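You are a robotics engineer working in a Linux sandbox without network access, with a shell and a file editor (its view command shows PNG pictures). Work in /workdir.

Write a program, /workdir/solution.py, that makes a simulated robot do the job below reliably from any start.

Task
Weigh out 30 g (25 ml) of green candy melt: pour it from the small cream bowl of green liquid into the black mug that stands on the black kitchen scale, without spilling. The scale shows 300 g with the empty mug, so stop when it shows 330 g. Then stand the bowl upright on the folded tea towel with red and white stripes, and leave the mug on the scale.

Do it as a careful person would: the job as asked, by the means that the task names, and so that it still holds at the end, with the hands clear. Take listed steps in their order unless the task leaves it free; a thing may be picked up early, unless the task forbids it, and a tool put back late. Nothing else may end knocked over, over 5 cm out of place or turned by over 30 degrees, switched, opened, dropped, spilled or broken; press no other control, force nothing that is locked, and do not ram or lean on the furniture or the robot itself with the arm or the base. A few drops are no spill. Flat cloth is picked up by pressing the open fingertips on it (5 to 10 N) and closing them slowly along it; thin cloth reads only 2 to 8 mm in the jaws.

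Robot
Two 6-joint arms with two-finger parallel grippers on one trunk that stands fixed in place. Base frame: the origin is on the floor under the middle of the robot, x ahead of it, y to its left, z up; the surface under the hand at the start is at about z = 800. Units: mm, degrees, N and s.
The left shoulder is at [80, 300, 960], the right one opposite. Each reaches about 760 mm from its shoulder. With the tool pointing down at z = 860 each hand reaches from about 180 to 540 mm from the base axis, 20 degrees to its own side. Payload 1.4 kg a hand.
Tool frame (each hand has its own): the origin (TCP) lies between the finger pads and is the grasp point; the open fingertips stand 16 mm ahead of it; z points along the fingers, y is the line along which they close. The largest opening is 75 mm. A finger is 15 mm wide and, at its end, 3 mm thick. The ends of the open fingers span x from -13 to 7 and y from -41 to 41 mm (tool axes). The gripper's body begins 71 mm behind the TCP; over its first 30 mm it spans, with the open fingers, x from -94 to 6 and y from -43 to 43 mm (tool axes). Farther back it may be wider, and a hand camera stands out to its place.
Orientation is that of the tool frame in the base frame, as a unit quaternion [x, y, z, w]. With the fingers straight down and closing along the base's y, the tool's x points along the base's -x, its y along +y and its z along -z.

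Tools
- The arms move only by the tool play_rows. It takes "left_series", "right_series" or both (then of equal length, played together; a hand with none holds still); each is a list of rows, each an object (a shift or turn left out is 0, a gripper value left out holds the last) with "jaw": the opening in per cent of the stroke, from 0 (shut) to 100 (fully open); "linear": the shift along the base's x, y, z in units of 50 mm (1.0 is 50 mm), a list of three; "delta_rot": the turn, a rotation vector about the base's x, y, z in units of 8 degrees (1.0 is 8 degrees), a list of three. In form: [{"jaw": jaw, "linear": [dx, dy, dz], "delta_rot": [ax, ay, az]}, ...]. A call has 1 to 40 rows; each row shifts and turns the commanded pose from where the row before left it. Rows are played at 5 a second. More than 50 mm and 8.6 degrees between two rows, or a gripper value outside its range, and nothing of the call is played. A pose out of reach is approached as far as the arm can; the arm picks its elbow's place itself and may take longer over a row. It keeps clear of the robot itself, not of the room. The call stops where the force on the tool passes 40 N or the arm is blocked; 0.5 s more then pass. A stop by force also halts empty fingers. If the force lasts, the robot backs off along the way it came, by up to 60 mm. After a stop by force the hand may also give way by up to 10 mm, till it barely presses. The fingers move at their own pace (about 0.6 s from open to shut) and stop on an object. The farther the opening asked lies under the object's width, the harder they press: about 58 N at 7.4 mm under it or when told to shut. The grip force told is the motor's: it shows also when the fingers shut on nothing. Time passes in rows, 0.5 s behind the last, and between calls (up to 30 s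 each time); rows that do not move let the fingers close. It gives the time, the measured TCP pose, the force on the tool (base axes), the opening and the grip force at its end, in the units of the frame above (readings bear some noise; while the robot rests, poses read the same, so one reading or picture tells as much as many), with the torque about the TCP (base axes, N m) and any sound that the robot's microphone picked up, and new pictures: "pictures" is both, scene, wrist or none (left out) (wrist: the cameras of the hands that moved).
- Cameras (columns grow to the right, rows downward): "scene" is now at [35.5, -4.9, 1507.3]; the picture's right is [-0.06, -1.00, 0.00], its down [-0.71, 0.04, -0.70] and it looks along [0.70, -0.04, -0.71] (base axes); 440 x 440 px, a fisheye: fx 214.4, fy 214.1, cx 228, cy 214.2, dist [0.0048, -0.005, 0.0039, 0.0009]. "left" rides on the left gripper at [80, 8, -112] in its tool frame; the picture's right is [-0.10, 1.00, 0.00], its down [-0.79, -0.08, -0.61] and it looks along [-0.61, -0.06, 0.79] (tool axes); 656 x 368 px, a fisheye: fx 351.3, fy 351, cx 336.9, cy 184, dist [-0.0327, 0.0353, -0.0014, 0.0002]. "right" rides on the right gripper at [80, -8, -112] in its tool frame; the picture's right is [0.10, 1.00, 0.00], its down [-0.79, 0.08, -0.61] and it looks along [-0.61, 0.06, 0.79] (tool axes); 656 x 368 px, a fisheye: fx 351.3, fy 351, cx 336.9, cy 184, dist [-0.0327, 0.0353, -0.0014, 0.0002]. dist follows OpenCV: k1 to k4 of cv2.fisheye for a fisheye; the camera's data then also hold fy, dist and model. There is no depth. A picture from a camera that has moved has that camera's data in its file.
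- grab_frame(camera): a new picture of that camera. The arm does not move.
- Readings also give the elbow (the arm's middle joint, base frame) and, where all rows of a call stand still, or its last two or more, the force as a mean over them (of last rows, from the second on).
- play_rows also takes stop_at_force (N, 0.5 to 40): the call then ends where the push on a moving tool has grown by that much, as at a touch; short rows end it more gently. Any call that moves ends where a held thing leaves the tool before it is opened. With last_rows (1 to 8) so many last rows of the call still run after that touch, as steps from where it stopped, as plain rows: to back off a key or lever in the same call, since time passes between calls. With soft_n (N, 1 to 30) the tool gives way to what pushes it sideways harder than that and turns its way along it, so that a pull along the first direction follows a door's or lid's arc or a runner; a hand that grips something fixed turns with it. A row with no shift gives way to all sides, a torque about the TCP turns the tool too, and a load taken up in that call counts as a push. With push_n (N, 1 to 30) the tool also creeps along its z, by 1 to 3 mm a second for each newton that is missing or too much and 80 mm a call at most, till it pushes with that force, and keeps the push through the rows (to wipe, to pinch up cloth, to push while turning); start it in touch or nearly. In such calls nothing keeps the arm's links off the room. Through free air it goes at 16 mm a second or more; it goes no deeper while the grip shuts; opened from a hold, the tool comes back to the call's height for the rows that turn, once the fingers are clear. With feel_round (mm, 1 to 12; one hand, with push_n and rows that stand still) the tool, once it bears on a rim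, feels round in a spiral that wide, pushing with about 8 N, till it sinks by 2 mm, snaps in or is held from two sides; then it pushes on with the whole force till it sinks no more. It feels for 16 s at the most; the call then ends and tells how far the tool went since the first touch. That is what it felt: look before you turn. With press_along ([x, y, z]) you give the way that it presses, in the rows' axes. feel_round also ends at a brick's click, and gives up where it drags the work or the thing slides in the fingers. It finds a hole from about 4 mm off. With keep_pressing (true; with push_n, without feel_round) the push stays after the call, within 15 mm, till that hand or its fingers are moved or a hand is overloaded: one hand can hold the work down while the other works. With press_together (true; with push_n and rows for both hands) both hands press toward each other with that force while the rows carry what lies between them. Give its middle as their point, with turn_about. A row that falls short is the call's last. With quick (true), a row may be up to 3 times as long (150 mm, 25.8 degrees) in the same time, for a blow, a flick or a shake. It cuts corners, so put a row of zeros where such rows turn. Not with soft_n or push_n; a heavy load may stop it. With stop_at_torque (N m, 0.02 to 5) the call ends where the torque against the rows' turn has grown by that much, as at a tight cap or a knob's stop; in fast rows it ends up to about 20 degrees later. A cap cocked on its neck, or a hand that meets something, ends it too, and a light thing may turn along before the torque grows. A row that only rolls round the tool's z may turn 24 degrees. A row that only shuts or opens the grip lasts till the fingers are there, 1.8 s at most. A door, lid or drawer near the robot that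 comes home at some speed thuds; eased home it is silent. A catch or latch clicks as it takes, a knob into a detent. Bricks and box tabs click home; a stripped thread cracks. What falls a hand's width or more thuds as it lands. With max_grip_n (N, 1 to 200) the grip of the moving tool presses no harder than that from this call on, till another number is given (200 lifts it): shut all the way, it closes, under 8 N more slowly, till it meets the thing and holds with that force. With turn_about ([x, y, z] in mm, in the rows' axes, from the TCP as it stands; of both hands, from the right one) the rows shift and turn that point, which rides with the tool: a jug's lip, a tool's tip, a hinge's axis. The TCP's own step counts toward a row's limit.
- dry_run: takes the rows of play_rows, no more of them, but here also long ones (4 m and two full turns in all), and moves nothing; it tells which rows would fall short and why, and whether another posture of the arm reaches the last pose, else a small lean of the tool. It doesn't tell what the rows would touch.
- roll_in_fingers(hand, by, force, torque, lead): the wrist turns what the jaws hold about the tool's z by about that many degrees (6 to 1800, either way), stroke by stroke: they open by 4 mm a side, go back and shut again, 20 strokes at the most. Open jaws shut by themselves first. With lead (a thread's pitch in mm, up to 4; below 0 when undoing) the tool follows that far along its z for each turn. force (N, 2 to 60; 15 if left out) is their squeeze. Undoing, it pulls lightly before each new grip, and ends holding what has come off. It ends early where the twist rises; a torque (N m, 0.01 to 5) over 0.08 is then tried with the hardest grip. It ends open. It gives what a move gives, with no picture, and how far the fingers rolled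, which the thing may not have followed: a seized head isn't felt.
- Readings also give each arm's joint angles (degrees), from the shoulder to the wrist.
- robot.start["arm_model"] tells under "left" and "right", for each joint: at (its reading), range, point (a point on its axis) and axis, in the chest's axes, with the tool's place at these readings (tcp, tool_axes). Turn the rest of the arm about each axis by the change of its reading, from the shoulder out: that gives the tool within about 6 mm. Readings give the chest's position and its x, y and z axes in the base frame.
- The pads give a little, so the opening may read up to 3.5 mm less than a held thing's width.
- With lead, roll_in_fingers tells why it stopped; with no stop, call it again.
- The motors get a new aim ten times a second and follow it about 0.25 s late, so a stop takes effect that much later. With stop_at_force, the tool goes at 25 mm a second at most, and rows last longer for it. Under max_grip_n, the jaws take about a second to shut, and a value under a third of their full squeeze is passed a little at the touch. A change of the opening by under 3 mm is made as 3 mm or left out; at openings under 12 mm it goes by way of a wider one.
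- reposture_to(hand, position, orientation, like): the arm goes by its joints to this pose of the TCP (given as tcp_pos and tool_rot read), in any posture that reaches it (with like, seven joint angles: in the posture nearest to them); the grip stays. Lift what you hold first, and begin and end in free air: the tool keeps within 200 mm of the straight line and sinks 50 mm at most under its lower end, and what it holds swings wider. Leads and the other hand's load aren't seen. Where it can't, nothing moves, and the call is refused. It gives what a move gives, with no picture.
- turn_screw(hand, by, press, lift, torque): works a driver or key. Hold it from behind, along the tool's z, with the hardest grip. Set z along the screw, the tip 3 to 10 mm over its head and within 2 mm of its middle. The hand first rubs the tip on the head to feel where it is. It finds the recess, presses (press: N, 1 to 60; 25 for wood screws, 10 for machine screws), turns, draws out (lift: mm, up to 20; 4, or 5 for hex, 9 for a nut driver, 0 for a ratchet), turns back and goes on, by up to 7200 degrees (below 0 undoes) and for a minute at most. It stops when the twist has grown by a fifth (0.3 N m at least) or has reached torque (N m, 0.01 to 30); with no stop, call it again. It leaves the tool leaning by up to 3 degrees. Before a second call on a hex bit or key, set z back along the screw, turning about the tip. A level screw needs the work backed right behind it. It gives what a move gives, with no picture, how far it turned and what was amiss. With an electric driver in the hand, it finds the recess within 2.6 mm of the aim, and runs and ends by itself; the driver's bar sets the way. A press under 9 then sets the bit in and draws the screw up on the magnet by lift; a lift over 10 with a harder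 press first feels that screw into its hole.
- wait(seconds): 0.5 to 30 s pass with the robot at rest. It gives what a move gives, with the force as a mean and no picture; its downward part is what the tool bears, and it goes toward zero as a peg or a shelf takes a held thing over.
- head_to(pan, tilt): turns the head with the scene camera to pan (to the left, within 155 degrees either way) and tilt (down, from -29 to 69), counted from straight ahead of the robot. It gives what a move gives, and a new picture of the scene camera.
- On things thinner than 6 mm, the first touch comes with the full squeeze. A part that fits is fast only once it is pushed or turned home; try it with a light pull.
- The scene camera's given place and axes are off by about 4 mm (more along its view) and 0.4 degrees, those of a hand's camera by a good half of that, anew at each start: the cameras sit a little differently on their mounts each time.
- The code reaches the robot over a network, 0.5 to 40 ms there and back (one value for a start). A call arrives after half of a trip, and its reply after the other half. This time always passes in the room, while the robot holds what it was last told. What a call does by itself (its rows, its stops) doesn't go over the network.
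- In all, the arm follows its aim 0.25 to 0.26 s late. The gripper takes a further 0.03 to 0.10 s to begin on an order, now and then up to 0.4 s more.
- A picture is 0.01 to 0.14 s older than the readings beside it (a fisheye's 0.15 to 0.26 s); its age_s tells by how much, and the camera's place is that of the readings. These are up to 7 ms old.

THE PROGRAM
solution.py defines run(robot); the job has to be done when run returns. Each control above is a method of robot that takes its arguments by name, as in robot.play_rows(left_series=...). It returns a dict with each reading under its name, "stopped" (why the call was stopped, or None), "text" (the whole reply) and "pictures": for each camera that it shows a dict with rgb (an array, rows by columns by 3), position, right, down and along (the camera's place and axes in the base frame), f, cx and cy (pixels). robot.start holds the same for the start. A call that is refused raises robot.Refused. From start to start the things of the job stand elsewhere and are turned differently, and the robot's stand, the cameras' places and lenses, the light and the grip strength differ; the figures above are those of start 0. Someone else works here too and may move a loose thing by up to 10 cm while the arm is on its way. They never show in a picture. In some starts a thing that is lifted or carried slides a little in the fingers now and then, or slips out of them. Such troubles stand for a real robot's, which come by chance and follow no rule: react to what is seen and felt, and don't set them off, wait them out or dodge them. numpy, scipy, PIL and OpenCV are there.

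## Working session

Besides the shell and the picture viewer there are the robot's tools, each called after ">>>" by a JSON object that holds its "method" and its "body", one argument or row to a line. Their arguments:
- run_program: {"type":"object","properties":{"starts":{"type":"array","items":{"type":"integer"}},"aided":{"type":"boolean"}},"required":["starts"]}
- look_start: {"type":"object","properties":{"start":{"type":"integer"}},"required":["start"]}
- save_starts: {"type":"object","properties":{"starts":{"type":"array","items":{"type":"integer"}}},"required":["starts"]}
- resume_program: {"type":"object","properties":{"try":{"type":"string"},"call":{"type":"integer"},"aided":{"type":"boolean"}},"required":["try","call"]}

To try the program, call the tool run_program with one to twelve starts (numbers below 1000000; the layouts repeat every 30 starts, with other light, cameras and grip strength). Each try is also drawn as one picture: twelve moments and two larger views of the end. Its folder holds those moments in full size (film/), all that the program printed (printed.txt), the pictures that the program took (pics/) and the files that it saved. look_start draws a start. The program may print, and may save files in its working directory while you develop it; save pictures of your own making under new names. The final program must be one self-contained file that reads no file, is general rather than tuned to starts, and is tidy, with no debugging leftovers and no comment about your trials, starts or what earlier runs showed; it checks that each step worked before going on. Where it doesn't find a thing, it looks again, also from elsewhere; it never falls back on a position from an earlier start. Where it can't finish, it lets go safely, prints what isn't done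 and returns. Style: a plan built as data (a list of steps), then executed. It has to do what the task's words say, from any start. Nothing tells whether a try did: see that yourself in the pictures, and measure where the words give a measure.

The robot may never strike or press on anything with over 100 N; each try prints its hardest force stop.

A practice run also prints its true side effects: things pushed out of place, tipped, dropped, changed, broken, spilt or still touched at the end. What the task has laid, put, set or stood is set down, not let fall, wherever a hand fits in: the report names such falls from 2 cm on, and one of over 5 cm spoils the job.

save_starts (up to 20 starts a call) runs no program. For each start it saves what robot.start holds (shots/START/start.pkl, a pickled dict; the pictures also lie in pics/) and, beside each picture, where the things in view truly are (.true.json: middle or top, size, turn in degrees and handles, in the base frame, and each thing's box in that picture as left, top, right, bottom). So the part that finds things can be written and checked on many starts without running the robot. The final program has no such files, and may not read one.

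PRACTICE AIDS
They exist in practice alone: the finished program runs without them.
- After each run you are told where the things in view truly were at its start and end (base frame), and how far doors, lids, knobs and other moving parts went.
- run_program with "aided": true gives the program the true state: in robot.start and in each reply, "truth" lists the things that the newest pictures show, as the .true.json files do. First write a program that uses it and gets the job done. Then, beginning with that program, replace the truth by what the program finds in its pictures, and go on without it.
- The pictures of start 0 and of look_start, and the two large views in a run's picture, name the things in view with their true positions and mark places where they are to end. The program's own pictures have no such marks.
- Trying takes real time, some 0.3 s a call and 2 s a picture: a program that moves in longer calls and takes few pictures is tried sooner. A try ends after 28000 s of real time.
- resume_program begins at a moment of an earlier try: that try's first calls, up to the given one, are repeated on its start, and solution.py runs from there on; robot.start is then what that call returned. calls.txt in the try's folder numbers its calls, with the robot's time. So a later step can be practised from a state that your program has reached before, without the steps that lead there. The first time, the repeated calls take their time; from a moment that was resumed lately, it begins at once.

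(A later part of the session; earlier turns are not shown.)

>>> {"method": "run_program", "body": {
  "starts": [3,4,5,7,8,10,13,50,53,72,61,31],
  "aided": true
}}

```text
start 3: the program ran to its end; ended at 202 s after 176 calls; force stops 0; side effects: none; picture: runs/017_start3/film.png
truly, at the start (base frame, mm): small bowl middle [691.0, -7.0, 820.0], turned 65.0 degrees; mug middle [403.0, -218.0, 865.0], turned -90.0 degrees; folded tea towel middle [360.0, 101.0, 808.0], turned 162.0 degrees; left eye of the bomb middle [422.0, 361.0, 866.0], turned -99.0 degrees; kitchen scale tare button middle [299.0, -255.0, 819.0], slid to -0.0 (shut 0.0, open 2.0); chocolate bomb with eyes middle [426.0, 353.0, 833.0], turned -110.0 degrees; paper case of the bomb with eyes middle [425.0, 350.0, 814.0], turned -90.0 degrees; food brush middle [315.0, 350.0, 803.0], turned -90.0 degrees; kitchen scale middle [385.0, -200.0, 809.0], turned -90.0 degrees; skeleton hand ornament middle [648.0, 168.0, 821.0], turned -90.0 degrees; remote off button middle [566.0, 520.0, 815.0], slid to -0.0 (shut 0.0, open 2.0); candle remote middle [580.0, 520.0, 807.0], turned -90.0 degrees; remote on button middle [601.0, 520.0, 815.0], slid to -0.0 (shut 0.0, open 2.0); round-tip piping bag middle [519.0, -538.0, 820.0]; grass piping nozzle middle [601.0, -444.0, 814.0], turned -177.0 degrees; grass-tip piping bag middle [602.0, -538.0, 821.0]
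truly, at the end (base frame, mm): small bowl middle [363.0, 108.0, 836.0], turned 29.0 degrees; mug middle [403.0, -218.0, 865.0], turned -90.0 degrees; folded tea towel middle [360.0, 101.0, 808.0], turned 162.0 degrees; food brush middle [315.0, 350.0, 803.0], turned -90.0 degrees; chocolate bomb with eyes middle [426.0, 353.0, 833.0], turned -110.0 degrees; paper case of the bomb with eyes middle [425.0, 350.0, 814.0], turned -90.0 degrees; kitchen scale tare button middle [299.0, -255.0, 819.0], slid to -0.0 (shut 0.0, open 2.0); kitchen scale middle [385.0, -200.0, 809.0], turned -90.0 degrees; round piping nozzle middle [522.0, -444.0, 814.0], turned -4.0 degrees; round-tip piping bag middle [519.0, -538.0, 820.0]; grass piping nozzle middle [601.0, -444.0, 814.0], turned -177.0 degrees; candle remote middle [580.0, 520.0, 807.0], turned -90.0 degrees; grass-tip piping bag middle [602.0, -538.0, 821.0]; soiled paper case middle [660.0, 575.0, 814.0], turned -50.0 degrees; short flameless candle middle [698.0, -238.0, 875.0], turned -50.0 degrees
truly, parts that move: kitchen scale tare button slides from 0 (shut) to 2 (open) mm: -0 at the start, -0 to -0 on the way, -0 at the end; remote off button slides from 0 (shut) to 2 (open) mm: -0 at the start, -0 to -0 on the way, -0 at the end; remote on button slides from 0 (shut) to 2 (open) mm: -0 at the start, -0 to -0 on the way, -0 at the end; right table drawer slides from 0 (shut) to 360 (open) mm: 0 at the start, 0 to 0 on the way, 0 at the end
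Not as asked: the scale shows 334 g, more than 330 g.

start 4: the program ran to its end; ended at 183 s after 182 calls; force stops 0; side effects: none; picture: runs/017_start4/film.png
truly, at the start (base frame, mm): small bowl middle [762.0, 140.0, 820.0], turned -115.0 degrees; mug middle [453.0, -68.0, 865.0], turned -90.0 degrees; folded tea towel middle [380.0, 205.0, 808.0], turned 24.0 degrees; round piping nozzle middle [572.0, -294.0, 814.0], turned -4.0 degrees; round-tip piping bag middle [569.0, -388.0, 820.0]; right eye of the bomb middle [474.0, 493.0, 866.0], turned -136.0 degrees; food brush middle [365.0, 500.0, 803.0], turned -90.0 degrees; kitchen scale tare button middle [349.0, -105.0, 819.0], slid to -0.0 (shut 0.0, open 2.0); chocolate bomb with eyes middle [476.0, 503.0, 833.0], turned -110.0 degrees; left eye of the bomb middle [472.0, 511.0, 866.0], turned -99.0 degrees; paper case of the bomb with eyes middle [475.0, 500.0, 814.0], turned -90.0 degrees; grass piping nozzle middle [651.0, -294.0, 814.0], turned -177.0 degrees; kitchen scale middle [435.0, -50.0, 809.0], turned -90.0 degrees; grass-tip piping bag middle [652.0, -388.0, 821.0]; skeleton hand ornament middle [698.0, 318.0, 821.0], turned -90.0 degrees; eye dish middle [755.0, -310.0, 807.0], turned -90.0 degrees
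truly, at the end (base frame, mm): small bowl middle [374.0, 205.0, 836.0], turned -164.0 degrees; mug middle [453.0, -68.0, 865.0], turned -90.0 degrees; folded tea towel middle [380.0, 205.0, 808.0], turned 24.0 degrees; food brush middle [365.0, 500.0, 803.0], turned -90.0 degrees; chocolate bomb with eyes middle [476.0, 503.0, 833.0], turned -110.0 degrees; paper case of the bomb with eyes middle [475.0, 500.0, 814.0], turned -90.0 degrees; round-tip piping bag middle [569.0, -388.0, 820.0]; round piping nozzle middle [572.0, -294.0, 814.0], turned -4.0 degrees; kitchen scale tare button middle [349.0, -105.0, 819.0], slid to -0.0 (shut 0.0, open 2.0); grass-tip piping bag middle [652.0, -388.0, 821.0]; grass piping nozzle middle [651.0, -294.0, 814.0], turned -177.0 degrees; kitchen scale middle [435.0, -50.0, 809.0], turned -90.0 degrees; teaspoon middle [630.0, -570.0, 807.0], turned 0.0 degrees; skeleton hand ornament middle [698.0, 318.0, 821.0], turned -90.0 degrees
truly, parts that move: kitchen scale tare button slides from 0 (shut) to 2 (open) mm: -0 at the start, -0 to -0 on the way, -0 at the end
Not as asked: the scale shows 335 g, more than 330 g.

start 5: the program ran to its end; ended at 177 s after 165 calls; force stops 0; side effects: none; picture: runs/017_start5/film.png
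truly, at the start (base frame, mm): small bowl middle [646.0, -113.0, 820.0], turned -124.0 degrees; mug middle [453.0, -218.0, 865.0], turned -90.0 degrees; folded tea towel middle [380.0, 43.0, 808.0], turned -104.0 degrees; right eye of the bomb middle [474.0, 343.0, 866.0], turned -136.0 degrees; kitchen scale tare button middle [349.0, -255.0, 819.0], slid to -0.0 (shut 0.0, open 2.0); food brush middle [365.0, 350.0, 803.0], turned -90.0 degrees; chocolate bomb with eyes middle [476.0, 353.0, 833.0], turned -110.0 degrees; paper case of the bomb with eyes middle [475.0, 350.0, 814.0], turned -90.0 degrees; kitchen scale middle [435.0, -200.0, 809.0], turned -90.0 degrees; round piping nozzle middle [572.0, -444.0, 814.0], turned -4.0 degrees; round-tip piping bag middle [569.0, -538.0, 820.0]; grass piping nozzle middle [651.0, -444.0, 814.0], turned -177.0 degrees; remote off button middle [616.0, 520.0, 815.0], slid to -0.0 (shut 0.0, open 2.0); candle remote middle [630.0, 520.0, 807.0], turned -90.0 degrees; skeleton hand ornament middle [698.0, 168.0, 821.0], turned -90.0 degrees; remote on button middle [651.0, 520.0, 815.0], slid to -0.0 (shut 0.0, open 2.0)
truly, at the end (base frame, mm): small bowl middle [372.0, 49.0, 836.0], turned -128.0 degrees; mug middle [453.0, -218.0, 865.0], turned -90.0 degrees; folded tea towel middle [380.0, 43.0, 808.0], turned -104.0 degrees; food brush middle [365.0, 350.0, 803.0], turned -90.0 degrees; left eye of the bomb middle [472.0, 361.0, 866.0], turned -99.0 degrees; right eye of the bomb middle [474.0, 343.0, 866.0], turned -136.0 degrees; kitchen scale tare button middle [349.0, -255.0, 819.0], slid to -0.0 (shut 0.0, open 2.0); chocolate bomb with eyes middle [476.0, 353.0, 833.0], turned -110.0 degrees; paper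 case of the bomb with eyes middle [475.0, 350.0, 814.0], turned -90.0 degrees; kitchen scale middle [435.0, -200.0, 809.0], turned -90.0 degrees; round piping nozzle middle [572.0, -444.0, 814.0], turned -4.0 degrees; round-tip piping bag middle [569.0, -538.0, 820.0]; grass piping nozzle middle [651.0, -444.0, 814.0], turned -177.0 degrees; candle remote middle [630.0, 520.0, 807.0], turned -90.0 degrees; grass-tip piping bag middle [652.0, -538.0, 821.0]; sponge middle [595.0, 670.0, 816.0]
truly, parts that move: kitchen scale tare button slides from 0 (shut) to 2 (open) mm: -0 at the start, -0 to -0 on the way, -0 at the end; remote off button slides from 0 (shut) to 2 (open) mm: -0 at the start, -0 to -0 on the way, -0 at the end; remote on button slides from 0 (shut) to 2 (open) mm: -0 at the start, -0 to -0 on the way, -0 at the end
Done: the scale shows 331 g and the bowl stands on the towel.

start 7: the program ran to its end; ended at 152 s after 135 calls; force stops 0; side effects: none; picture: runs/017_start7/film.png
truly, at the start (base frame, mm): small bowl middle [765.0, 131.0, 820.0], turned -80.0 degrees; mug middle [453.0, -68.0, 865.0], turned -90.0 degrees; folded tea towel middle [429.0, 288.0, 808.0], turned 16.0 degrees; round piping nozzle middle [572.0, -294.0, 814.0], turned -4.0 degrees; round-tip piping bag middle [569.0, -388.0, 820.0]; right eye of the bomb middle [474.0, 493.0, 866.0], turned -136.0 degrees; food brush middle [365.0, 500.0, 803.0], turned -90.0 degrees; kitchen scale tare button middle [349.0, -105.0, 819.0], slid to -0.0 (shut 0.0, open 2.0); chocolate bomb with eyes middle [476.0, 503.0, 833.0], turned -110.0 degrees; left eye of the bomb middle [472.0, 511.0, 866.0], turned -99.0 degrees; paper case of the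 bomb with eyes middle [475.0, 500.0, 814.0], turned -90.0 degrees; grass piping nozzle middle [651.0, -294.0, 814.0], turned -177.0 degrees; kitchen scale middle [435.0, -50.0, 809.0], turned -90.0 degrees; grass-tip piping bag middle [652.0, -388.0, 821.0]; skeleton hand ornament middle [698.0, 318.0, 821.0], turned -90.0 degrees; eye dish middle [755.0, -310.0, 807.0], turned -90.0 degrees
truly, at the end (base frame, mm): small bowl middle [432.0, 288.0, 836.0], turned -118.0 degrees; mug middle [453.0, -68.0, 865.0], turned -90.0 degrees; folded tea towel middle [429.0, 288.0, 808.0], turned 16.0 degrees; food brush middle [365.0, 500.0, 803.0], turned -90.0 degrees; chocolate bomb with eyes middle [476.0, 503.0, 833.0], turned -110.0 degrees; paper case of the bomb with eyes middle [475.0, 500.0, 814.0], turned -90.0 degrees; round-tip piping bag middle [569.0, -388.0, 820.0]; round piping nozzle middle [572.0, -294.0, 814.0], turned -4.0 degrees; kitchen scale tare button middle [349.0, -105.0, 819.0], slid to -0.0 (shut 0.0, open 2.0); grass-tip piping bag middle [652.0, -388.0, 821.0]; grass piping nozzle middle [651.0, -294.0, 814.0], turned -177.0 degrees; kitchen scale middle [435.0, -50.0, 809.0], turned -90.0 degrees; teaspoon middle [630.0, -570.0, 807.0], turned 0.0 degrees; skeleton hand ornament middle [698.0, 318.0, 821.0], turned -90.0 degrees
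truly, parts that move: kitchen scale tare button slides from 0 (shut) to 2 (open) mm: -0 at the start, -0 to -0 on the way, -0 at the end; remote off button slides from 0 (shut) to 2 (open) mm: -0 at the start, -0 to -0 on the way, -0 at the end
Done: the scale shows 329 g and the bowl stands on the towel.

start 8: the program ran to its end; ended at 166 s after 153 calls; force stops 0; side effects: none; picture: runs/017_start8/film.png
truly, at the start (base frame, mm): small bowl middle [619.0, -37.0, 820.0], turned -75.0 degrees; mug middle [453.0, -218.0, 865.0], turned -90.0 degrees; folded tea towel middle [413.0, 118.0, 808.0], turned -40.0 degrees; right eye of the bomb middle [474.0, 343.0, 866.0], turned -136.0 degrees; kitchen scale tare button middle [349.0, -255.0, 819.0], slid to -0.0 (shut 0.0, open 2.0); food brush middle [365.0, 350.0, 803.0], turned -90.0 degrees; chocolate bomb with eyes middle [476.0, 353.0, 833.0], turned -110.0 degrees; paper case of the bomb with eyes middle [475.0, 350.0, 814.0], turned -90.0 degrees; kitchen scale middle [435.0, -200.0, 809.0], turned -90.0 degrees; round-tip piping bag middle [569.0, -538.0, 820.0]; grass piping nozzle middle [651.0, -444.0, 814.0], turned -177.0 degrees; remote off button middle [616.0, 520.0, 815.0], slid to -0.0 (shut 0.0, open 2.0); candle remote middle [630.0, 520.0, 807.0], turned -90.0 degrees; skeleton hand ornament middle [698.0, 168.0, 821.0], turned -90.0 degrees; remote on button middle [651.0, 520.0, 815.0], slid to -0.0 (shut 0.0, open 2.0); grass-tip piping bag middle [652.0, -538.0, 821.0]
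truly, at the end (base frame, mm): small bowl middle [409.0, 117.0, 836.0], turned -37.0 degrees; mug middle [453.0, -218.0, 865.0], turned -90.0 degrees; folded tea towel middle [413.0, 118.0, 808.0], turned -40.0 degrees; food brush middle [365.0, 350.0, 803.0], turned -90.0 degrees; left eye of the bomb middle [472.0, 361.0, 866.0], turned -99.0 degrees; right eye of the bomb middle [474.0, 343.0, 866.0], turned -136.0 degrees; kitchen scale tare button middle [349.0, -255.0, 819.0], slid to -0.0 (shut 0.0, open 2.0); chocolate bomb with eyes middle [476.0, 353.0, 833.0], turned -110.0 degrees; paper case of the bomb with eyes middle [475.0, 350.0, 814.0], turned -90.0 degrees; kitchen scale middle [435.0, -200.0, 809.0], turned -90.0 degrees; round piping nozzle middle [572.0, -444.0, 814.0], turned -4.0 degrees; round-tip piping bag middle [569.0, -538.0, 820.0]; remote off button middle [616.0, 520.0, 815.0], slid to -0.0 (shut 0.0, open 2.0); candle remote middle [630.0, 520.0, 807.0], turned -90.0 degrees; grass piping nozzle middle [651.0, -444.0, 814.0], turned -177.0 degrees; remote on button middle [651.0, 520.0, 815.0], slid to -0.0 (shut 0.0, open 2.0)
truly, parts that move: kitchen scale tare button slides from 0 (shut) to 2 (open) mm: -0 at the start, -0 to -0 on the way, -0 at the end; remote off button slides from 0 (shut) to 2 (open) mm: -0 at the start, -0 to -0 on the way, -0 at the end; remote on button slides from 0 (shut) to 2 (open) mm: -0 at the start, -0 to -0 on the way, -0 at the end
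Done: the scale shows 329 g and the bowl stands on the towel.

start 10: the program ran to its end; ended at 226 s after 179 calls; force stops 0; side effects: none; picture: runs/017_start10/film.png
truly, at the start (base frame, mm): small bowl middle [674.0, -85.0, 820.0], turned -93.0 degrees; mug middle [353.0, -268.0, 865.0], turned -90.0 degrees; folded tea towel middle [280.0, 33.0, 808.0], turned 66.0 degrees; right eye of the bomb middle [374.0, 293.0, 866.0], turned -136.0 degrees; left eye of the bomb middle [372.0, 311.0, 866.0], turned -99.0 degrees; chocolate bomb with eyes middle [376.0, 303.0, 833.0], turned -110.0 degrees; paper case of the bomb with eyes middle [375.0, 300.0, 814.0], turned -90.0 degrees; short flameless candle middle [648.0, -288.0, 875.0], turned -50.0 degrees; food brush middle [265.0, 300.0, 803.0], turned -90.0 degrees; kitchen scale middle [335.0, -250.0, 809.0], turned -90.0 degrees; round piping nozzle middle [472.0, -494.0, 814.0], turned -4.0 degrees; remote off button middle [516.0, 470.0, 815.0], slid to -0.0 (shut 0.0, open 2.0); grass piping nozzle middle [551.0, -494.0, 814.0], turned -177.0 degrees; candle remote middle [530.0, 470.0, 807.0], turned -90.0 degrees; remote on button middle [551.0, 470.0, 815.0], slid to -0.0 (shut 0.0, open 2.0); candy eye middle [631.0, -498.0, 806.0], turned 40.0 degrees
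truly, at the end (base frame, mm): small bowl middle [286.0, 30.0, 836.0], turned -43.0 degrees; mug middle [353.0, -268.0, 865.0], turned -90.0 degrees; folded tea towel middle [280.0, 33.0, 808.0], turned 66.0 degrees; kitchen scale tare button middle [249.0, -305.0, 819.0], slid to -0.0 (shut 0.0, open 2.0); chocolate bomb with eyes middle [376.0, 303.0, 833.0], turned -110.0 degrees; paper case of the bomb with eyes middle [375.0, 300.0, 814.0], turned -90.0 degrees; food brush middle [265.0, 300.0, 803.0], turned -90.0 degrees; kitchen scale middle [335.0, -250.0, 809.0], turned -90.0 degrees; round piping nozzle middle [472.0, -494.0, 814.0], turned -4.0 degrees; candle remote middle [530.0, 470.0, 807.0], turned -90.0 degrees; round-tip piping bag middle [469.0, -588.0, 820.0]; grass piping nozzle middle [551.0, -494.0, 814.0], turned -177.0 degrees; grass-tip piping bag middle [552.0, -588.0, 821.0]; soiled paper case middle [610.0, 525.0, 814.0], turned -50.0 degrees; short flameless candle middle [648.0, -288.0, 875.0], turned -50.0 degrees; dial middle [610.0, 630.0, 848.0], turned to 0.0 degrees (shut 0.0, open 355.0)
truly, parts that move: remote off button slides from 0 (shut) to 2 (open) mm: -0 at the start, -0 to -0 on the way, -0 at the end; remote on button slides from 0 (shut) to 2 (open) mm: -0 at the start, -0 to -0 on the way, -0 at the end; kitchen scale tare button slides from 0 (shut) to 2 (open) mm: -0 at the start, -0 to -0 on the way, -0 at the end; dial turns from 0 (shut) to 355 (open) degrees: 0 at the start, 0 to 0 on the way, 0 at the end; string lights switch slides from -12 (shut) to 0 (open) mm: -0 at the start, -0 to -0 on the way, -0 at the end
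Could not look at the result: cannot see the bowl.
Could not find the bowl, the scale, the mug and the towel: cannot see the bowl.
Could not find the bowl, the scale, the mug and the towel: cannot see the bowl.
Could not find the bowl, the scale, the mug and the towel: cannot see the bowl.
Could not find the bowl, the scale, the mug and the towel: cannot see the bowl.
Could not find the bowl, the scale, the mug and the towel: cannot see the bowl.
Could not find the bowl, the scale, the mug and the towel: cannot see the bowl.
Could not find the bowl, the scale, the mug and the towel: cannot see the bowl.
Not done: find the bowl, the scale, the mug and the towel.

start 13: the program ran to its end; ended at 251 s after 213 calls; force stops 0; side effects: none; picture: runs/017_start13/film.png
truly, at the start (base frame, mm): small bowl middle [691.0, 8.0, 820.0], turned 11.0 degrees; mug middle [503.0, -118.0, 865.0], turned -90.0 degrees; folded tea towel middle [435.0, 210.0, 808.0], turned -20.0 degrees; kitchen scale tare button middle [399.0, -155.0, 819.0], slid to -0.0 (shut 0.0, open 2.0); food brush middle [415.0, 450.0, 803.0], turned -90.0 degrees; chocolate bomb with eyes middle [526.0, 453.0, 833.0], turned -110.0 degrees; paper case of the bomb with eyes middle [525.0, 450.0, 814.0], turned -90.0 degrees; kitchen scale middle [485.0, -100.0, 809.0], turned -90.0 degrees; round piping nozzle middle [622.0, -344.0, 814.0], turned -4.0 degrees; round-tip piping bag middle [619.0, -438.0, 820.0]; right table drawer middle [571.0, -220.0, 683.0], slid to 0.0 (shut 0.0, open 360.0); grass piping nozzle middle [701.0, -344.0, 814.0], turned -177.0 degrees; grass-tip piping bag middle [702.0, -438.0, 821.0]; skeleton hand ornament middle [748.0, 268.0,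 821.0], turned -90.0 degrees; eye dish middle [805.0, -360.0, 807.0], turned -90.0 degrees; remote off button middle [666.0, 620.0, 815.0], slid to -0.0 (shut 0.0, open 2.0)
truly, at the end (base frame, mm): small bowl middle [435.0, 209.0, 836.0], turned 9.0 degrees; mug middle [503.0, -118.0, 865.0], turned -90.0 degrees; folded tea towel middle [435.0, 210.0, 808.0], turned -20.0 degrees; chocolate bomb with eyes middle [526.0, 453.0, 833.0], turned -110.0 degrees; paper case of the bomb with eyes middle [525.0, 450.0, 814.0], turned -90.0 degrees; kitchen scale tare button middle [399.0, -155.0, 819.0], slid to -0.0 (shut 0.0, open 2.0); round-tip piping bag middle [619.0, -438.0, 820.0]; round piping nozzle middle [622.0, -344.0, 814.0], turned -4.0 degrees; kitchen scale middle [485.0, -100.0, 809.0], turned -90.0 degrees; grass-tip piping bag middle [702.0, -438.0, 821.0]; grass piping nozzle middle [701.0, -344.0, 814.0], turned -177.0 degrees
truly, parts that move: kitchen scale tare button slides from 0 (shut) to 2 (open) mm: -0 at the start, -0 to -0 on the way, -0 at the end; right table drawer slides from 0 (shut) to 360 (open) mm: 0 at the start, 0 to 0 on the way, 0 at the end; remote off button slides from 0 (shut) to 2 (open) mm: -0 at the start, -0 to -0 on the way, -0 at the end; left table drawer slides from 0 (shut) to 360 (open) mm: 0 at the start, 0 to 0 on the way, 0 at the end
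Could not look at the result: cannot see the bowl.
Could not find the bowl, the scale, the mug and the towel: cannot see the bowl.
Could not find the bowl, the scale, the mug and the towel: cannot see the bowl.
Could not find the bowl, the scale, the mug and the towel: cannot see the bowl.
Could not find the bowl, the scale, the mug and the towel: cannot see the bowl.
Could not find the bowl, the scale, the mug and the towel: cannot see the bowl.
Could not find the bowl, the scale, the mug and the towel: cannot see the bowl.
Could not find the bowl, the scale, the mug and the towel: cannot see the bowl.
Not done: find the bowl, the scale, the mug and the towel.

start 50: the program ran to its end; ended at 181 s after 174 calls; force stops 0; side effects: none; picture: runs/017_start50/film.png
truly, at the start (base frame, mm): small bowl middle [741.0, -69.0, 820.0], turned -89.0 degrees; mug middle [503.0, -168.0, 865.0], turned -90.0 degrees; folded tea towel middle [466.0, 80.0, 808.0], turned -45.0 degrees; kitchen scale tare button middle [399.0, -205.0, 819.0], slid to -0.0 (shut 0.0, open 2.0); food brush middle [415.0, 400.0, 803.0], turned -90.0 degrees; paper case of the bomb with eyes middle [525.0, 400.0, 814.0], turned -90.0 degrees; kitchen scale middle [485.0, -150.0, 809.0], turned -90.0 degrees; round-tip piping bag middle [619.0, -488.0, 820.0]; grass piping nozzle middle [701.0, -394.0, 814.0], turned -177.0 degrees; grass-tip piping bag middle [702.0, -488.0, 821.0]; skeleton hand ornament middle [748.0, 218.0, 821.0], turned -90.0 degrees; remote off button middle [666.0, 570.0, 815.0], slid to -0.0 (shut 0.0, open 2.0); candle remote middle [680.0, 570.0, 807.0], turned -90.0 degrees; remote on button middle [701.0, 570.0, 815.0], slid to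 -0.0 (shut 0.0, open 2.0); short flameless candle middle [798.0, -188.0, 875.0], turned -50.0 degrees; eye dish middle [805.0, -410.0, 807.0], turned -90.0 degrees
truly, at the end (base frame, mm): small bowl middle [463.0, 89.0, 836.0], turned -47.0 degrees; mug middle [503.0, -168.0, 865.0], turned -90.0 degrees; folded tea towel middle [466.0, 80.0, 808.0], turned -45.0 degrees; food brush middle [415.0, 400.0, 803.0], turned -90.0 degrees; chocolate bomb with eyes middle [526.0, 403.0, 833.0], turned -110.0 degrees; kitchen scale tare button middle [399.0, -205.0, 819.0], slid to -0.0 (shut 0.0, open 2.0); paper case of the bomb with eyes middle [525.0, 400.0, 814.0], turned -90.0 degrees; kitchen scale middle [485.0, -150.0, 809.0], turned -90.0 degrees; round piping nozzle middle [622.0, -394.0, 814.0], turned -4.0 degrees; round-tip piping bag middle [619.0, -488.0, 820.0]; right table drawer middle [571.0, -270.0, 683.0], slid to 0.0 (shut 0.0, open 360.0); grass piping nozzle middle [701.0, -394.0, 814.0], turned -177.0 degrees
truly, parts that move: kitchen scale tare button slides from 0 (shut) to 2 (open) mm: -0 at the start, -0 to -0 on the way, -0 at the end; remote off button slides from 0 (shut) to 2 (open) mm: -0 at the start, -0 to -0 on the way, -0 at the end; remote on button slides from 0 (shut) to 2 (open) mm: -0 at the start, -0 to -0 on the way, -0 at the end; right table drawer slides from 0 (shut) to 360 (open) mm: 0 at the start, 0 to 0 on the way, 0 at the end
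Done: the scale shows 329 g and the bowl stands on the towel.

start 53: the program ran to its end; ended at 267 s after 236 calls; force stops 0; side effects: none; picture: runs/017_start53/film.png
truly, at the start (base frame, mm): small bowl middle [736.0, 156.0, 820.0], turned 61.0 degrees; mug middle [453.0, -68.0, 865.0], turned -90.0 degrees; folded tea towel middle [399.0, 200.0, 808.0], turned 5.0 degrees; round piping nozzle middle [572.0, -294.0, 814.0], turned -4.0 degrees; round-tip piping bag middle [569.0, -388.0, 820.0]; right eye of the bomb middle [474.0, 493.0, 866.0], turned -136.0 degrees; food brush middle [365.0, 500.0, 803.0], turned -90.0 degrees; kitchen scale tare button middle [349.0, -105.0, 819.0], slid to -0.0 (shut 0.0, open 2.0); chocolate bomb with eyes middle [476.0, 503.0, 833.0], turned -110.0 degrees; left eye of the bomb middle [472.0, 511.0, 866.0], turned -99.0 degrees; paper case of the bomb with eyes middle [475.0, 500.0, 814.0], turned -90.0 degrees; grass piping nozzle middle [651.0, -294.0, 814.0], turned -177.0 degrees; kitchen scale middle [435.0, -50.0, 809.0], turned -90.0 degrees; grass-tip piping bag middle [652.0, -388.0, 821.0]; skeleton hand ornament middle [698.0, 318.0, 821.0], turned -90.0 degrees; eye dish middle [755.0, -310.0, 807.0], turned -90.0 degrees
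truly, at the end (base frame, mm): small bowl middle [391.0, 200.0, 836.0], turned 18.0 degrees; mug middle [453.0, -68.0, 865.0], turned -90.0 degrees; folded tea towel middle [399.0, 200.0, 808.0], turned 5.0 degrees; food brush middle [365.0, 500.0, 803.0], turned -90.0 degrees; chocolate bomb with eyes middle [476.0, 503.0, 833.0], turned -110.0 degrees; paper case of the bomb with eyes middle [475.0, 500.0, 814.0], turned -90.0 degrees; round-tip piping bag middle [569.0, -388.0, 820.0]; round piping nozzle middle [572.0, -294.0, 814.0], turned -4.0 degrees; kitchen scale tare button middle [349.0, -105.0, 819.0], slid to -0.0 (shut 0.0, open 2.0); grass-tip piping bag middle [652.0, -388.0, 821.0]; grass piping nozzle middle [651.0, -294.0, 814.0], turned -177.0 degrees; kitchen scale middle [435.0, -50.0, 809.0], turned -90.0 degrees; teaspoon middle [630.0, -570.0, 807.0], turned 0.0 degrees; skeleton hand ornament middle [698.0, 318.0, 821.0], turned -90.0 degrees
truly, parts that move: kitchen scale tare button slides from 0 (shut) to 2 (open) mm: -0 at the start, -0 to -0 on the way, -0 at the end; remote off button slides from 0 (shut) to 2 (open) mm: -0 at the start, -0 to -0 on the way, -0 at the end; remote on button slides from 0 (shut) to 2 (open) mm: -0 at the start, -0 to -0 on the way, -0 at the end; left table drawer slides from 0 (shut) to 360 (open) mm: 0 at the start, 0 to 0 on the way, 0 at the end; right table drawer slides from 0 (shut) to 360 (open) mm: 0 at the start, 0 to 0 on the way, 0 at the end
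Could not bring the bowl over the mug: the bowl is sliding out of the fingers.
Not as asked: the scale shows 334 g, more than 330 g.

start 72: the program ran to its end; ended at 241 s after 209 calls; force stops 0; side effects: none; picture: runs/017_start72/film.png
truly, at the start (base frame, mm): small bowl middle [755.0, 48.0, 820.0], turned 176.0 degrees; mug middle [453.0, -118.0, 865.0], turned -90.0 degrees; folded tea towel middle [393.0, 124.0, 808.0], turned 14.0 degrees; right eye of the bomb middle [474.0, 443.0, 866.0], turned -136.0 degrees; kitchen scale tare button middle [349.0, -155.0, 819.0], slid to -0.0 (shut 0.0, open 2.0); food brush middle [365.0, 450.0, 803.0], turned -90.0 degrees; left eye of the bomb middle [472.0, 461.0, 866.0], turned -99.0 degrees; chocolate bomb with eyes middle [476.0, 453.0, 833.0], turned -110.0 degrees; paper case of the bomb with eyes middle [475.0, 450.0, 814.0], turned -90.0 degrees; round piping nozzle middle [572.0, -344.0, 814.0], turned -4.0 degrees; kitchen scale middle [435.0, -100.0, 809.0], turned -90.0 degrees; round-tip piping bag middle [569.0, -438.0, 820.0]; grass piping nozzle middle [651.0, -344.0, 814.0], turned -177.0 degrees; grass-tip piping bag middle [652.0, -438.0, 821.0]; skeleton hand ornament middle [698.0, 268.0, 821.0], turned -90.0 degrees; eye dish middle [755.0, -360.0, 807.0], turned -90.0 degrees
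truly, at the end (base frame, mm): small bowl middle [392.0, 123.0, 836.0], turned 128.0 degrees; mug middle [453.0, -118.0, 865.0], turned -90.0 degrees; folded tea towel middle [393.0, 124.0, 808.0], turned 15.0 degrees; food brush middle [365.0, 450.0, 803.0], turned -90.0 degrees; chocolate bomb with eyes middle [476.0, 453.0, 833.0], turned -110.0 degrees; paper case of the bomb with eyes middle [475.0, 450.0, 814.0], turned -90.0 degrees; kitchen scale tare button middle [349.0, -155.0, 819.0], slid to -0.0 (shut 0.0, open 2.0); round-tip piping bag middle [569.0, -438.0, 820.0]; round piping nozzle middle [572.0, -344.0, 814.0], turned -4.0 degrees; kitchen scale middle [435.0, -100.0, 809.0], turned -90.0 degrees; grass-tip piping bag middle [652.0, -438.0, 821.0]; grass piping nozzle middle [651.0, -344.0, 814.0], turned -177.0 degrees; candle remote middle [630.0, 620.0, 807.0], turned -90.0 degrees
truly, parts that move: kitchen scale tare button slides from 0 (shut) to 2 (open) mm: -0 at the start, -0 to -0 on the way, -0 at the end; remote off button slides from 0 (shut) to 2 (open) mm: -0 at the start, -0 to -0 on the way, -0 at the end
Could not look at the result: cannot see the bowl.
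Could not find the bowl, the scale, the mug and the towel: cannot see the bowl.
Could not find the bowl, the scale, the mug and the towel: cannot see the bowl.
Could not find the bowl, the scale, the mug and the towel: cannot see the bowl.
Could not find the bowl, the scale, the mug and the towel: cannot see the bowl.
Could not find the bowl, the scale, the mug and the towel: cannot see the bowl.
Could not find the bowl, the scale, the mug and the towel: cannot see the bowl.
Could not find the bowl, the scale, the mug and the towel: cannot see the bowl.
Not done: find the bowl, the scale, the mug and the towel.

start 61: the program ran to its end; ended at 190 s after 74 calls; force stops 0; side effects: spilled 23 ml or g; melt bowl was dropped, not set down; something was spilt; picture: runs/017_start61/film.png
truly, at the start (base frame, mm): small bowl middle [710.0, 47.0, 820.0], turned 106.0 degrees; mug middle [403.0, -168.0, 865.0], turned -90.0 degrees; folded tea towel middle [381.0, 138.0, 808.0], turned -150.0 degrees; right eye of the bomb middle [424.0, 393.0, 866.0], turned -136.0 degrees; left eye of the bomb middle [422.0, 411.0, 866.0], turned -99.0 degrees; chocolate bomb with eyes middle [426.0, 403.0, 833.0], turned -110.0 degrees; paper case of the bomb with eyes middle [425.0, 400.0, 814.0], turned -90.0 degrees; food brush middle [315.0, 400.0, 803.0], turned -90.0 degrees; kitchen scale tare button middle [299.0, -205.0, 819.0], slid to -0.0 (shut 0.0, open 2.0); kitchen scale middle [385.0, -150.0, 809.0], turned -90.0 degrees; round-tip piping bag middle [519.0, -488.0, 820.0]; grass piping nozzle middle [601.0, -394.0, 814.0], turned -177.0 degrees; skeleton hand ornament middle [648.0, 218.0, 821.0], turned -90.0 degrees; grass-tip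 piping bag middle [602.0, -488.0, 821.0]; short flameless candle middle [698.0, -188.0, 875.0], turned -50.0 degrees; remote off button middle [566.0, 570.0, 815.0], slid to -0.0 (shut 0.0, open 2.0)
truly, at the end (base frame, mm): small bowl middle [648.0, 130.0, 820.0], turned 127.0 degrees; mug middle [403.0, -168.0, 865.0], turned -90.0 degrees; folded tea towel middle [381.0, 138.0, 808.0], turned -150.0 degrees; food brush middle [315.0, 400.0, 803.0], turned -90.0 degrees; chocolate bomb with eyes middle [426.0, 403.0, 833.0], turned -110.0 degrees; paper case of the bomb with eyes middle [425.0, 400.0, 814.0], turned -90.0 degrees; kitchen scale tare button middle [299.0, -205.0, 819.0], slid to -0.0 (shut 0.0, open 2.0); round piping nozzle middle [522.0, -394.0, 814.0], turned -4.0 degrees; round-tip piping bag middle [519.0, -488.0, 820.0]; kitchen scale middle [385.0, -150.0, 809.0], turned -90.0 degrees; grass piping nozzle middle [601.0, -394.0, 814.0], turned -177.0 degrees; grass-tip piping bag middle [602.0, -488.0, 821.0]; candle remote middle [580.0, 570.0, 807.0], turned -90.0 degrees; skeleton hand ornament middle [647.0, 232.0, 821.0], turned -93.0 degrees; candy eye middle [681.0, -398.0, 806.0], turned 40.0 degrees; candy eye middle [690.0, -411.0, 806.0], turned 50.0 degrees
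truly, parts that move: kitchen scale tare button slides from 0 (shut) to 2 (open) mm: -0 at the start, -0 to -0 on the way, -0 at the end; remote off button slides from 0 (shut) to 2 (open) mm: -0 at the start, -0 to -0 on the way, -0 at the end; remote on button slides from 0 (shut) to 2 (open) mm: -0 at the start, -0 to -0 on the way, -0 at the end
Could not pick up the bowl: the left arm was stopped: stopped in row 20 (left hand): the held thing left the tool; the commanded pose is now the measured one.
Could not pick up the bowl: the bowl does not stand where it was seen.
Could not pick up the bowl: the bowl does not stand where it was seen.
Could not pick up the bowl: the bowl does not stand where it was seen.
Could not pick up the bowl: the bowl does not stand where it was seen.
Could not pick up the bowl: the bowl does not stand where it was seen.
Could not pick up the bowl: the bowl does not stand where it was seen.
Could not pick up the bowl: the bowl does not stand where it was seen.
Not done: pick up the bowl. The 30 g are not weighed out.

start 31: the program ran to its end; ended at 183 s after 167 calls; force stops 0; side effects: none; picture: runs/017_start31/film.png
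truly, at the start (base frame, mm): small bowl middle [710.0, 47.0, 820.0], turned 106.0 degrees; mug middle [403.0, -168.0, 865.0], turned -90.0 degrees; folded tea towel middle [381.0, 138.0, 808.0], turned -150.0 degrees; right eye of the bomb middle [424.0, 393.0, 866.0], turned -136.0 degrees; left eye of the bomb middle [422.0, 411.0, 866.0], turned -99.0 degrees; chocolate bomb with eyes middle [426.0, 403.0, 833.0], turned -110.0 degrees; paper case of the bomb with eyes middle [425.0, 400.0, 814.0], turned -90.0 degrees; food brush middle [315.0, 400.0, 803.0], turned -90.0 degrees; kitchen scale tare button middle [299.0, -205.0, 819.0], slid to -0.0 (shut 0.0, open 2.0); kitchen scale middle [385.0, -150.0, 809.0], turned -90.0 degrees; round piping nozzle middle [522.0, -394.0, 814.0], turned -4.0 degrees; round-tip piping bag middle [519.0, -488.0, 820.0]; grass piping nozzle middle [601.0, -394.0, 814.0], turned -177.0 degrees; skeleton hand ornament middle [648.0, 218.0, 821.0], turned -90.0 degrees; grass-tip piping bag middle [602.0, -488.0, 821.0]; short flameless candle middle [698.0, -188.0, 875.0], turned -50.0 degrees
truly, at the end (base frame, mm): small bowl middle [379.0, 126.0, 836.0], turned 70.0 degrees; mug middle [403.0, -168.0, 865.0], turned -90.0 degrees; folded tea towel middle [381.0, 138.0, 808.0], turned -150.0 degrees; food brush middle [315.0, 400.0, 803.0], turned -90.0 degrees; chocolate bomb with eyes middle [426.0, 403.0, 833.0], turned -110.0 degrees; paper case of the bomb with eyes middle [425.0, 400.0, 814.0], turned -90.0 degrees; kitchen scale tare button middle [299.0, -205.0, 819.0], slid to -0.0 (shut 0.0, open 2.0); round piping nozzle middle [522.0, -394.0, 814.0], turned -4.0 degrees; round-tip piping bag middle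 [519.0, -488.0, 820.0]; kitchen scale middle [385.0, -150.0, 809.0], turned -90.0 degrees; grass piping nozzle middle [601.0, -394.0, 814.0], turned -177.0 degrees; grass-tip piping bag middle [602.0, -488.0, 821.0]; candle remote middle [580.0, 570.0, 807.0], turned -90.0 degrees; skeleton hand ornament middle [648.0, 218.0, 821.0], turned -90.0 degrees; teaspoon middle [580.0, -670.0, 807.0], turned 0.0 degrees
truly, parts that move: kitchen scale tare button slides from 0 (shut) to 2 (open) mm: -0 at the start, -0 to -0 on the way, -0 at the end; remote off button slides from 0 (shut) to 2 (open) mm: -0 at the start, -0 to -0 on the way, -0 at the end
Done: the scale shows 329 g and the bowl stands on the towel.
```

```bash
cd /workdir; grep -v "^[0-9]* \(swing\|line\)" runs/017_start61/log.txt | cut -c1-190 | head -32; for r in runs/017_*; do echo $r $(grep '^grasp' $r/log.txt | cut -d' ' -f2,3) trims $(grep -c 'bowl 12' $r/log.txt) : $(grep HELD $r/log.txt | awk '{printf "%s w%s d%s l%s | ", $2,$7,$9,$11}'); done
```

```text
5 survey bowl [712.  42. 839.] mug [ 408. -152.  913.] towel [375.9 129.6 817. ] scale [ 390. -154.  818.] [[873.0, 112.0, 989.0, 38.0], [711.0, -194.0, 947.0, 38.0]]
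grasp left 50 8
9 bowl 32 fit 0.65 at [703.8  47.6 835.1] d [-8.2  5.6 -3.9] tilt [ 2.5 -1. ] [702.9  47.9 815.6] [([710.0, 47.0, 820.0], 106.0, 0)]
10 nudge left p [683.2  88.5 861.7] lag [ 1.6 -0.2 -5.5] q4 50 w 33.4 F [-6.3, 2.9, 0.3]
12 bowl 14 fit 0.65 at [708.4  48.4 835.7] d [4.6 0.8 0.7] tilt [ 1.8 -1.3] [707.8  48.9 816.2] [([710.0, 47.0, 820.0], 106.0, 0)]
13 nudge left p [700.3  85.3 835.5] lag [ 0.3  2.9 -6.9] q4 41 w 33.4 F [-7.9, 2.2, 1.0]
15 bowl 12 fit 0.63 at [710.8  47.2 835.2] d [ 2.4 -1.2 -0.5] tilt [ 0.9 -2.4] [710.5  48.  815.7] [([710.0, 47.0, 820.0], 106.0, 0)]
16 set_jaws left p [701.3  85.7 835.4] lag [-0.7  2.5 -6.8] q4 40 w 4.3 F [-7.0, 2.1, 0.9]
18 t34 HELD fit 0.61 w 4.3 depth 15.3 lean 49.4 slope 16.9 tilt 2.4 d [-2.8  2.4  0.4] [([708.0, 48.0, 820.0], 101.0, 1)]
21 t39 HELD fit 0.50 w 2.0 depth -0.2 lean 63.6 slope 17.2 tilt 12.8 d [  3.9  -3.2 -15.6] [([711.0, 47.0, 829.0], 107.0, 10)]
22 STOPPED stopped in row 20 (left hand): the held thing left the tool; the commanded pose is now the measured one clock: 43.7
left_tcp_pos: [645.5, 108.5, 1032.1]
left_tool_rot: [-0.115, 0.842, -0.103, 0.517]
left_force: [0.1, 0.0, 0.0]
left_torque: [-0.03, 0.01, -0.03]
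left_width: 0.0
left_grasp_force: 44.1
left_joint angles: [20.4, 34.2, 0.0, 69.9, 13.2, 105.1, 26.7]
left_elbow: [217.8, 241.0, 1178.0]
right_t
## Could not pick up the bowl: the left arm was stopped: stopped in row 20 (left hand): the held thing left the tool; the commanded pose is now the measured one.
23 set_jaws left p [ 645.5  108.3 1032.2] lag [ 0.   0.2 -0.1] q4 70 w 34.0 F [-2.1, 2.0, -1.0]
25 set_jaws left p [ 303.   399.2 1000.6] lag [-3.   0.8 -0.6] q4 106 w 75.0 F [1.9, 0.7, 1.7]
26 survey bowl [644.  42. 839.] mug [ 406. -152.  913.] towel [376.  129.7 817. ] scale [ 390. -154.  818.] [[873.0, 112.0, 989.0, 38.0], [711.0, -195.0, 946.0, 38.0]]
grasp left 42 6
30 bowl 32 fit 0.34 at [667.7  53.4 819. ] d [ 23.7  11.4 -20. ] tilt [-0.6 -3.8] [668.   54.7 799.5] [([648.0, 130.0, 820.0], 127.0, 0)]
## Could not pick up the bowl: the bowl does not stand where it was seen.
33 survey bowl [644.  42. 839.] mug [ 406. -152.  913.] towel [374.6 129.4 817. ] scale [ 390. -154.  818.] [[873.0, 112.0, 989.0, 38.0], [711.0, -195.0, 946.0, 38.0]]
grasp left 42 6
37 bowl 32 fit 0.34 at [667.4  53.3 819. ] d [ 23.4  11.3 -20. ] tilt [-0.6 -3.6] [667.6  54.5 799.6] [([648.0, 130.0, 820.0], 127.0, 0)]
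## Could not pick up the bowl: the bowl does not stand where it was seen.
40 survey bowl [644.  42. 839.] mug [ 406. -152.  913.] towel [381.2 133.2 817. ] scale [ 390. -154.  818.] [[873.0, 113.0, 989.0, 38.0], [711.0, -195.0, 946.0, 38.0]]
runs/017_start10 right 38 trims 2 : t38 w4.2 d16.3 l37.8 | t44 w3.6 d10.5 l37.4 | t60 w3.6 d10.7 l37.2 | t133 w3.6 d10.7 l37.6 | t141 w2.7 d9.5 l35.8 |
runs/017_start13 left 48 trims 2 : t37 w4.3 d17.6 l42.9 | t43 w4.3 d17.4 l42.8 | t55 w4.3 d17.4 l42.7 | t100 w4.1 d17.7 l42.8 | t159 w4.1 d17.3 l42.7 |
runs/017_start3 left 50 trims 1 : t35 w5.0 d15.6 l50.6 | t41 w5.0 d14.4 l52.9 | t53 w5.0 d17.3 l50.0 | t169 w5.0 d16.3 l49.5 |
runs/017_start31 left 50 trims 1 : t34 w4.2 d15.2 l48.7 | t39 w4.2 d13.1 l50.5 | t52 w4.2 d14.3 l49.2 | t149 w4.2 d14.4 l48.7 |
runs/017_start4 left 58 trims 4 : t41 w5.1 d13.6 l57.8 | t45 w5.1 d14.4 l56.9 | t59 w5.1 d15.3 l54.6 | t105 w4.7 d14.7 l54.3 | t149 w4.7 d14.7 l54.6 |
runs/017_start5 left 52 trims 5 : t48 w5.7 d19.2 l55.1 | t53 w5.7 d17.8 l55.9 | t58 w5.1 d16.0 l52.3 | t63 w4.6 d14.7 l51.2 | t68 w4.6 d14.3 l52.2 | t142 w4.6 d14.4 l51.7 | t152 w4.3 d14.6 l46.5 |
runs/017_start50 right 60 trims 3 : t39 w5.6 d17.2 l54.5 | t44 w5.4 d15.3 l56.2 | t58 w5.4 d13.9 l57.7 | t98 w5.2 d14.7 l56.9 | t145 w5.2 d15.6 l55.9 |
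runs/017_start53 left 44 left 38 trims 5 : t36 w4.5 d16.5 l46.0 | t41 w4.5 d15.1 l46.5 | t47 w2.5 d3.9 l43.9 | t60 w2.2 d3.0 l45.2 | t121 w4.0 d17.2 l33.4 | t125 w3.8 d16.4 l32.7 | t138 w3.8 d17.5 l33.0 | t197 w3.5 d15.0 l30.4 | t235 w3.0 d13.5 l28.1 |
runs/017_start61 left 50 left 42 left 42 left 42 left 42 left 42 left 42 left 42 trims 1 : t34 w4.3 d15.3 l49.4 | t39 w2.0 d-0.2 l63.6 |
runs/017_start7 left 60 trims 1 : t34 w5.1 d14.1 l59.7 | t39 w5.1 d13.8 l60.4 | t52 w5.1 d15.1 l57.5 | t118 w5.1 d14.6 l57.4 |
runs/017_start72 left 62 trims 3 : t39 w7.0 d19.4 l60.3 | t43 w7.0 d16.4 l62.7 | t57 w7.0 d18.4 l59.0 | t94 w6.2 d17.3 l57.5 | t136 w6.0 d16.9 l57.8 | t150 w6.0 d17.4 l57.3 |
runs/017_start8 right 38 trims 2 : t38 w4.2 d18.6 l35.5 | t42 w4.2 d18.1 l36.0 | t56 w4.2 d18.0 l36.2 | t118 w3.8 d17.7 l36.8 | t132 w3.8 d17.6 l36.5 |
```

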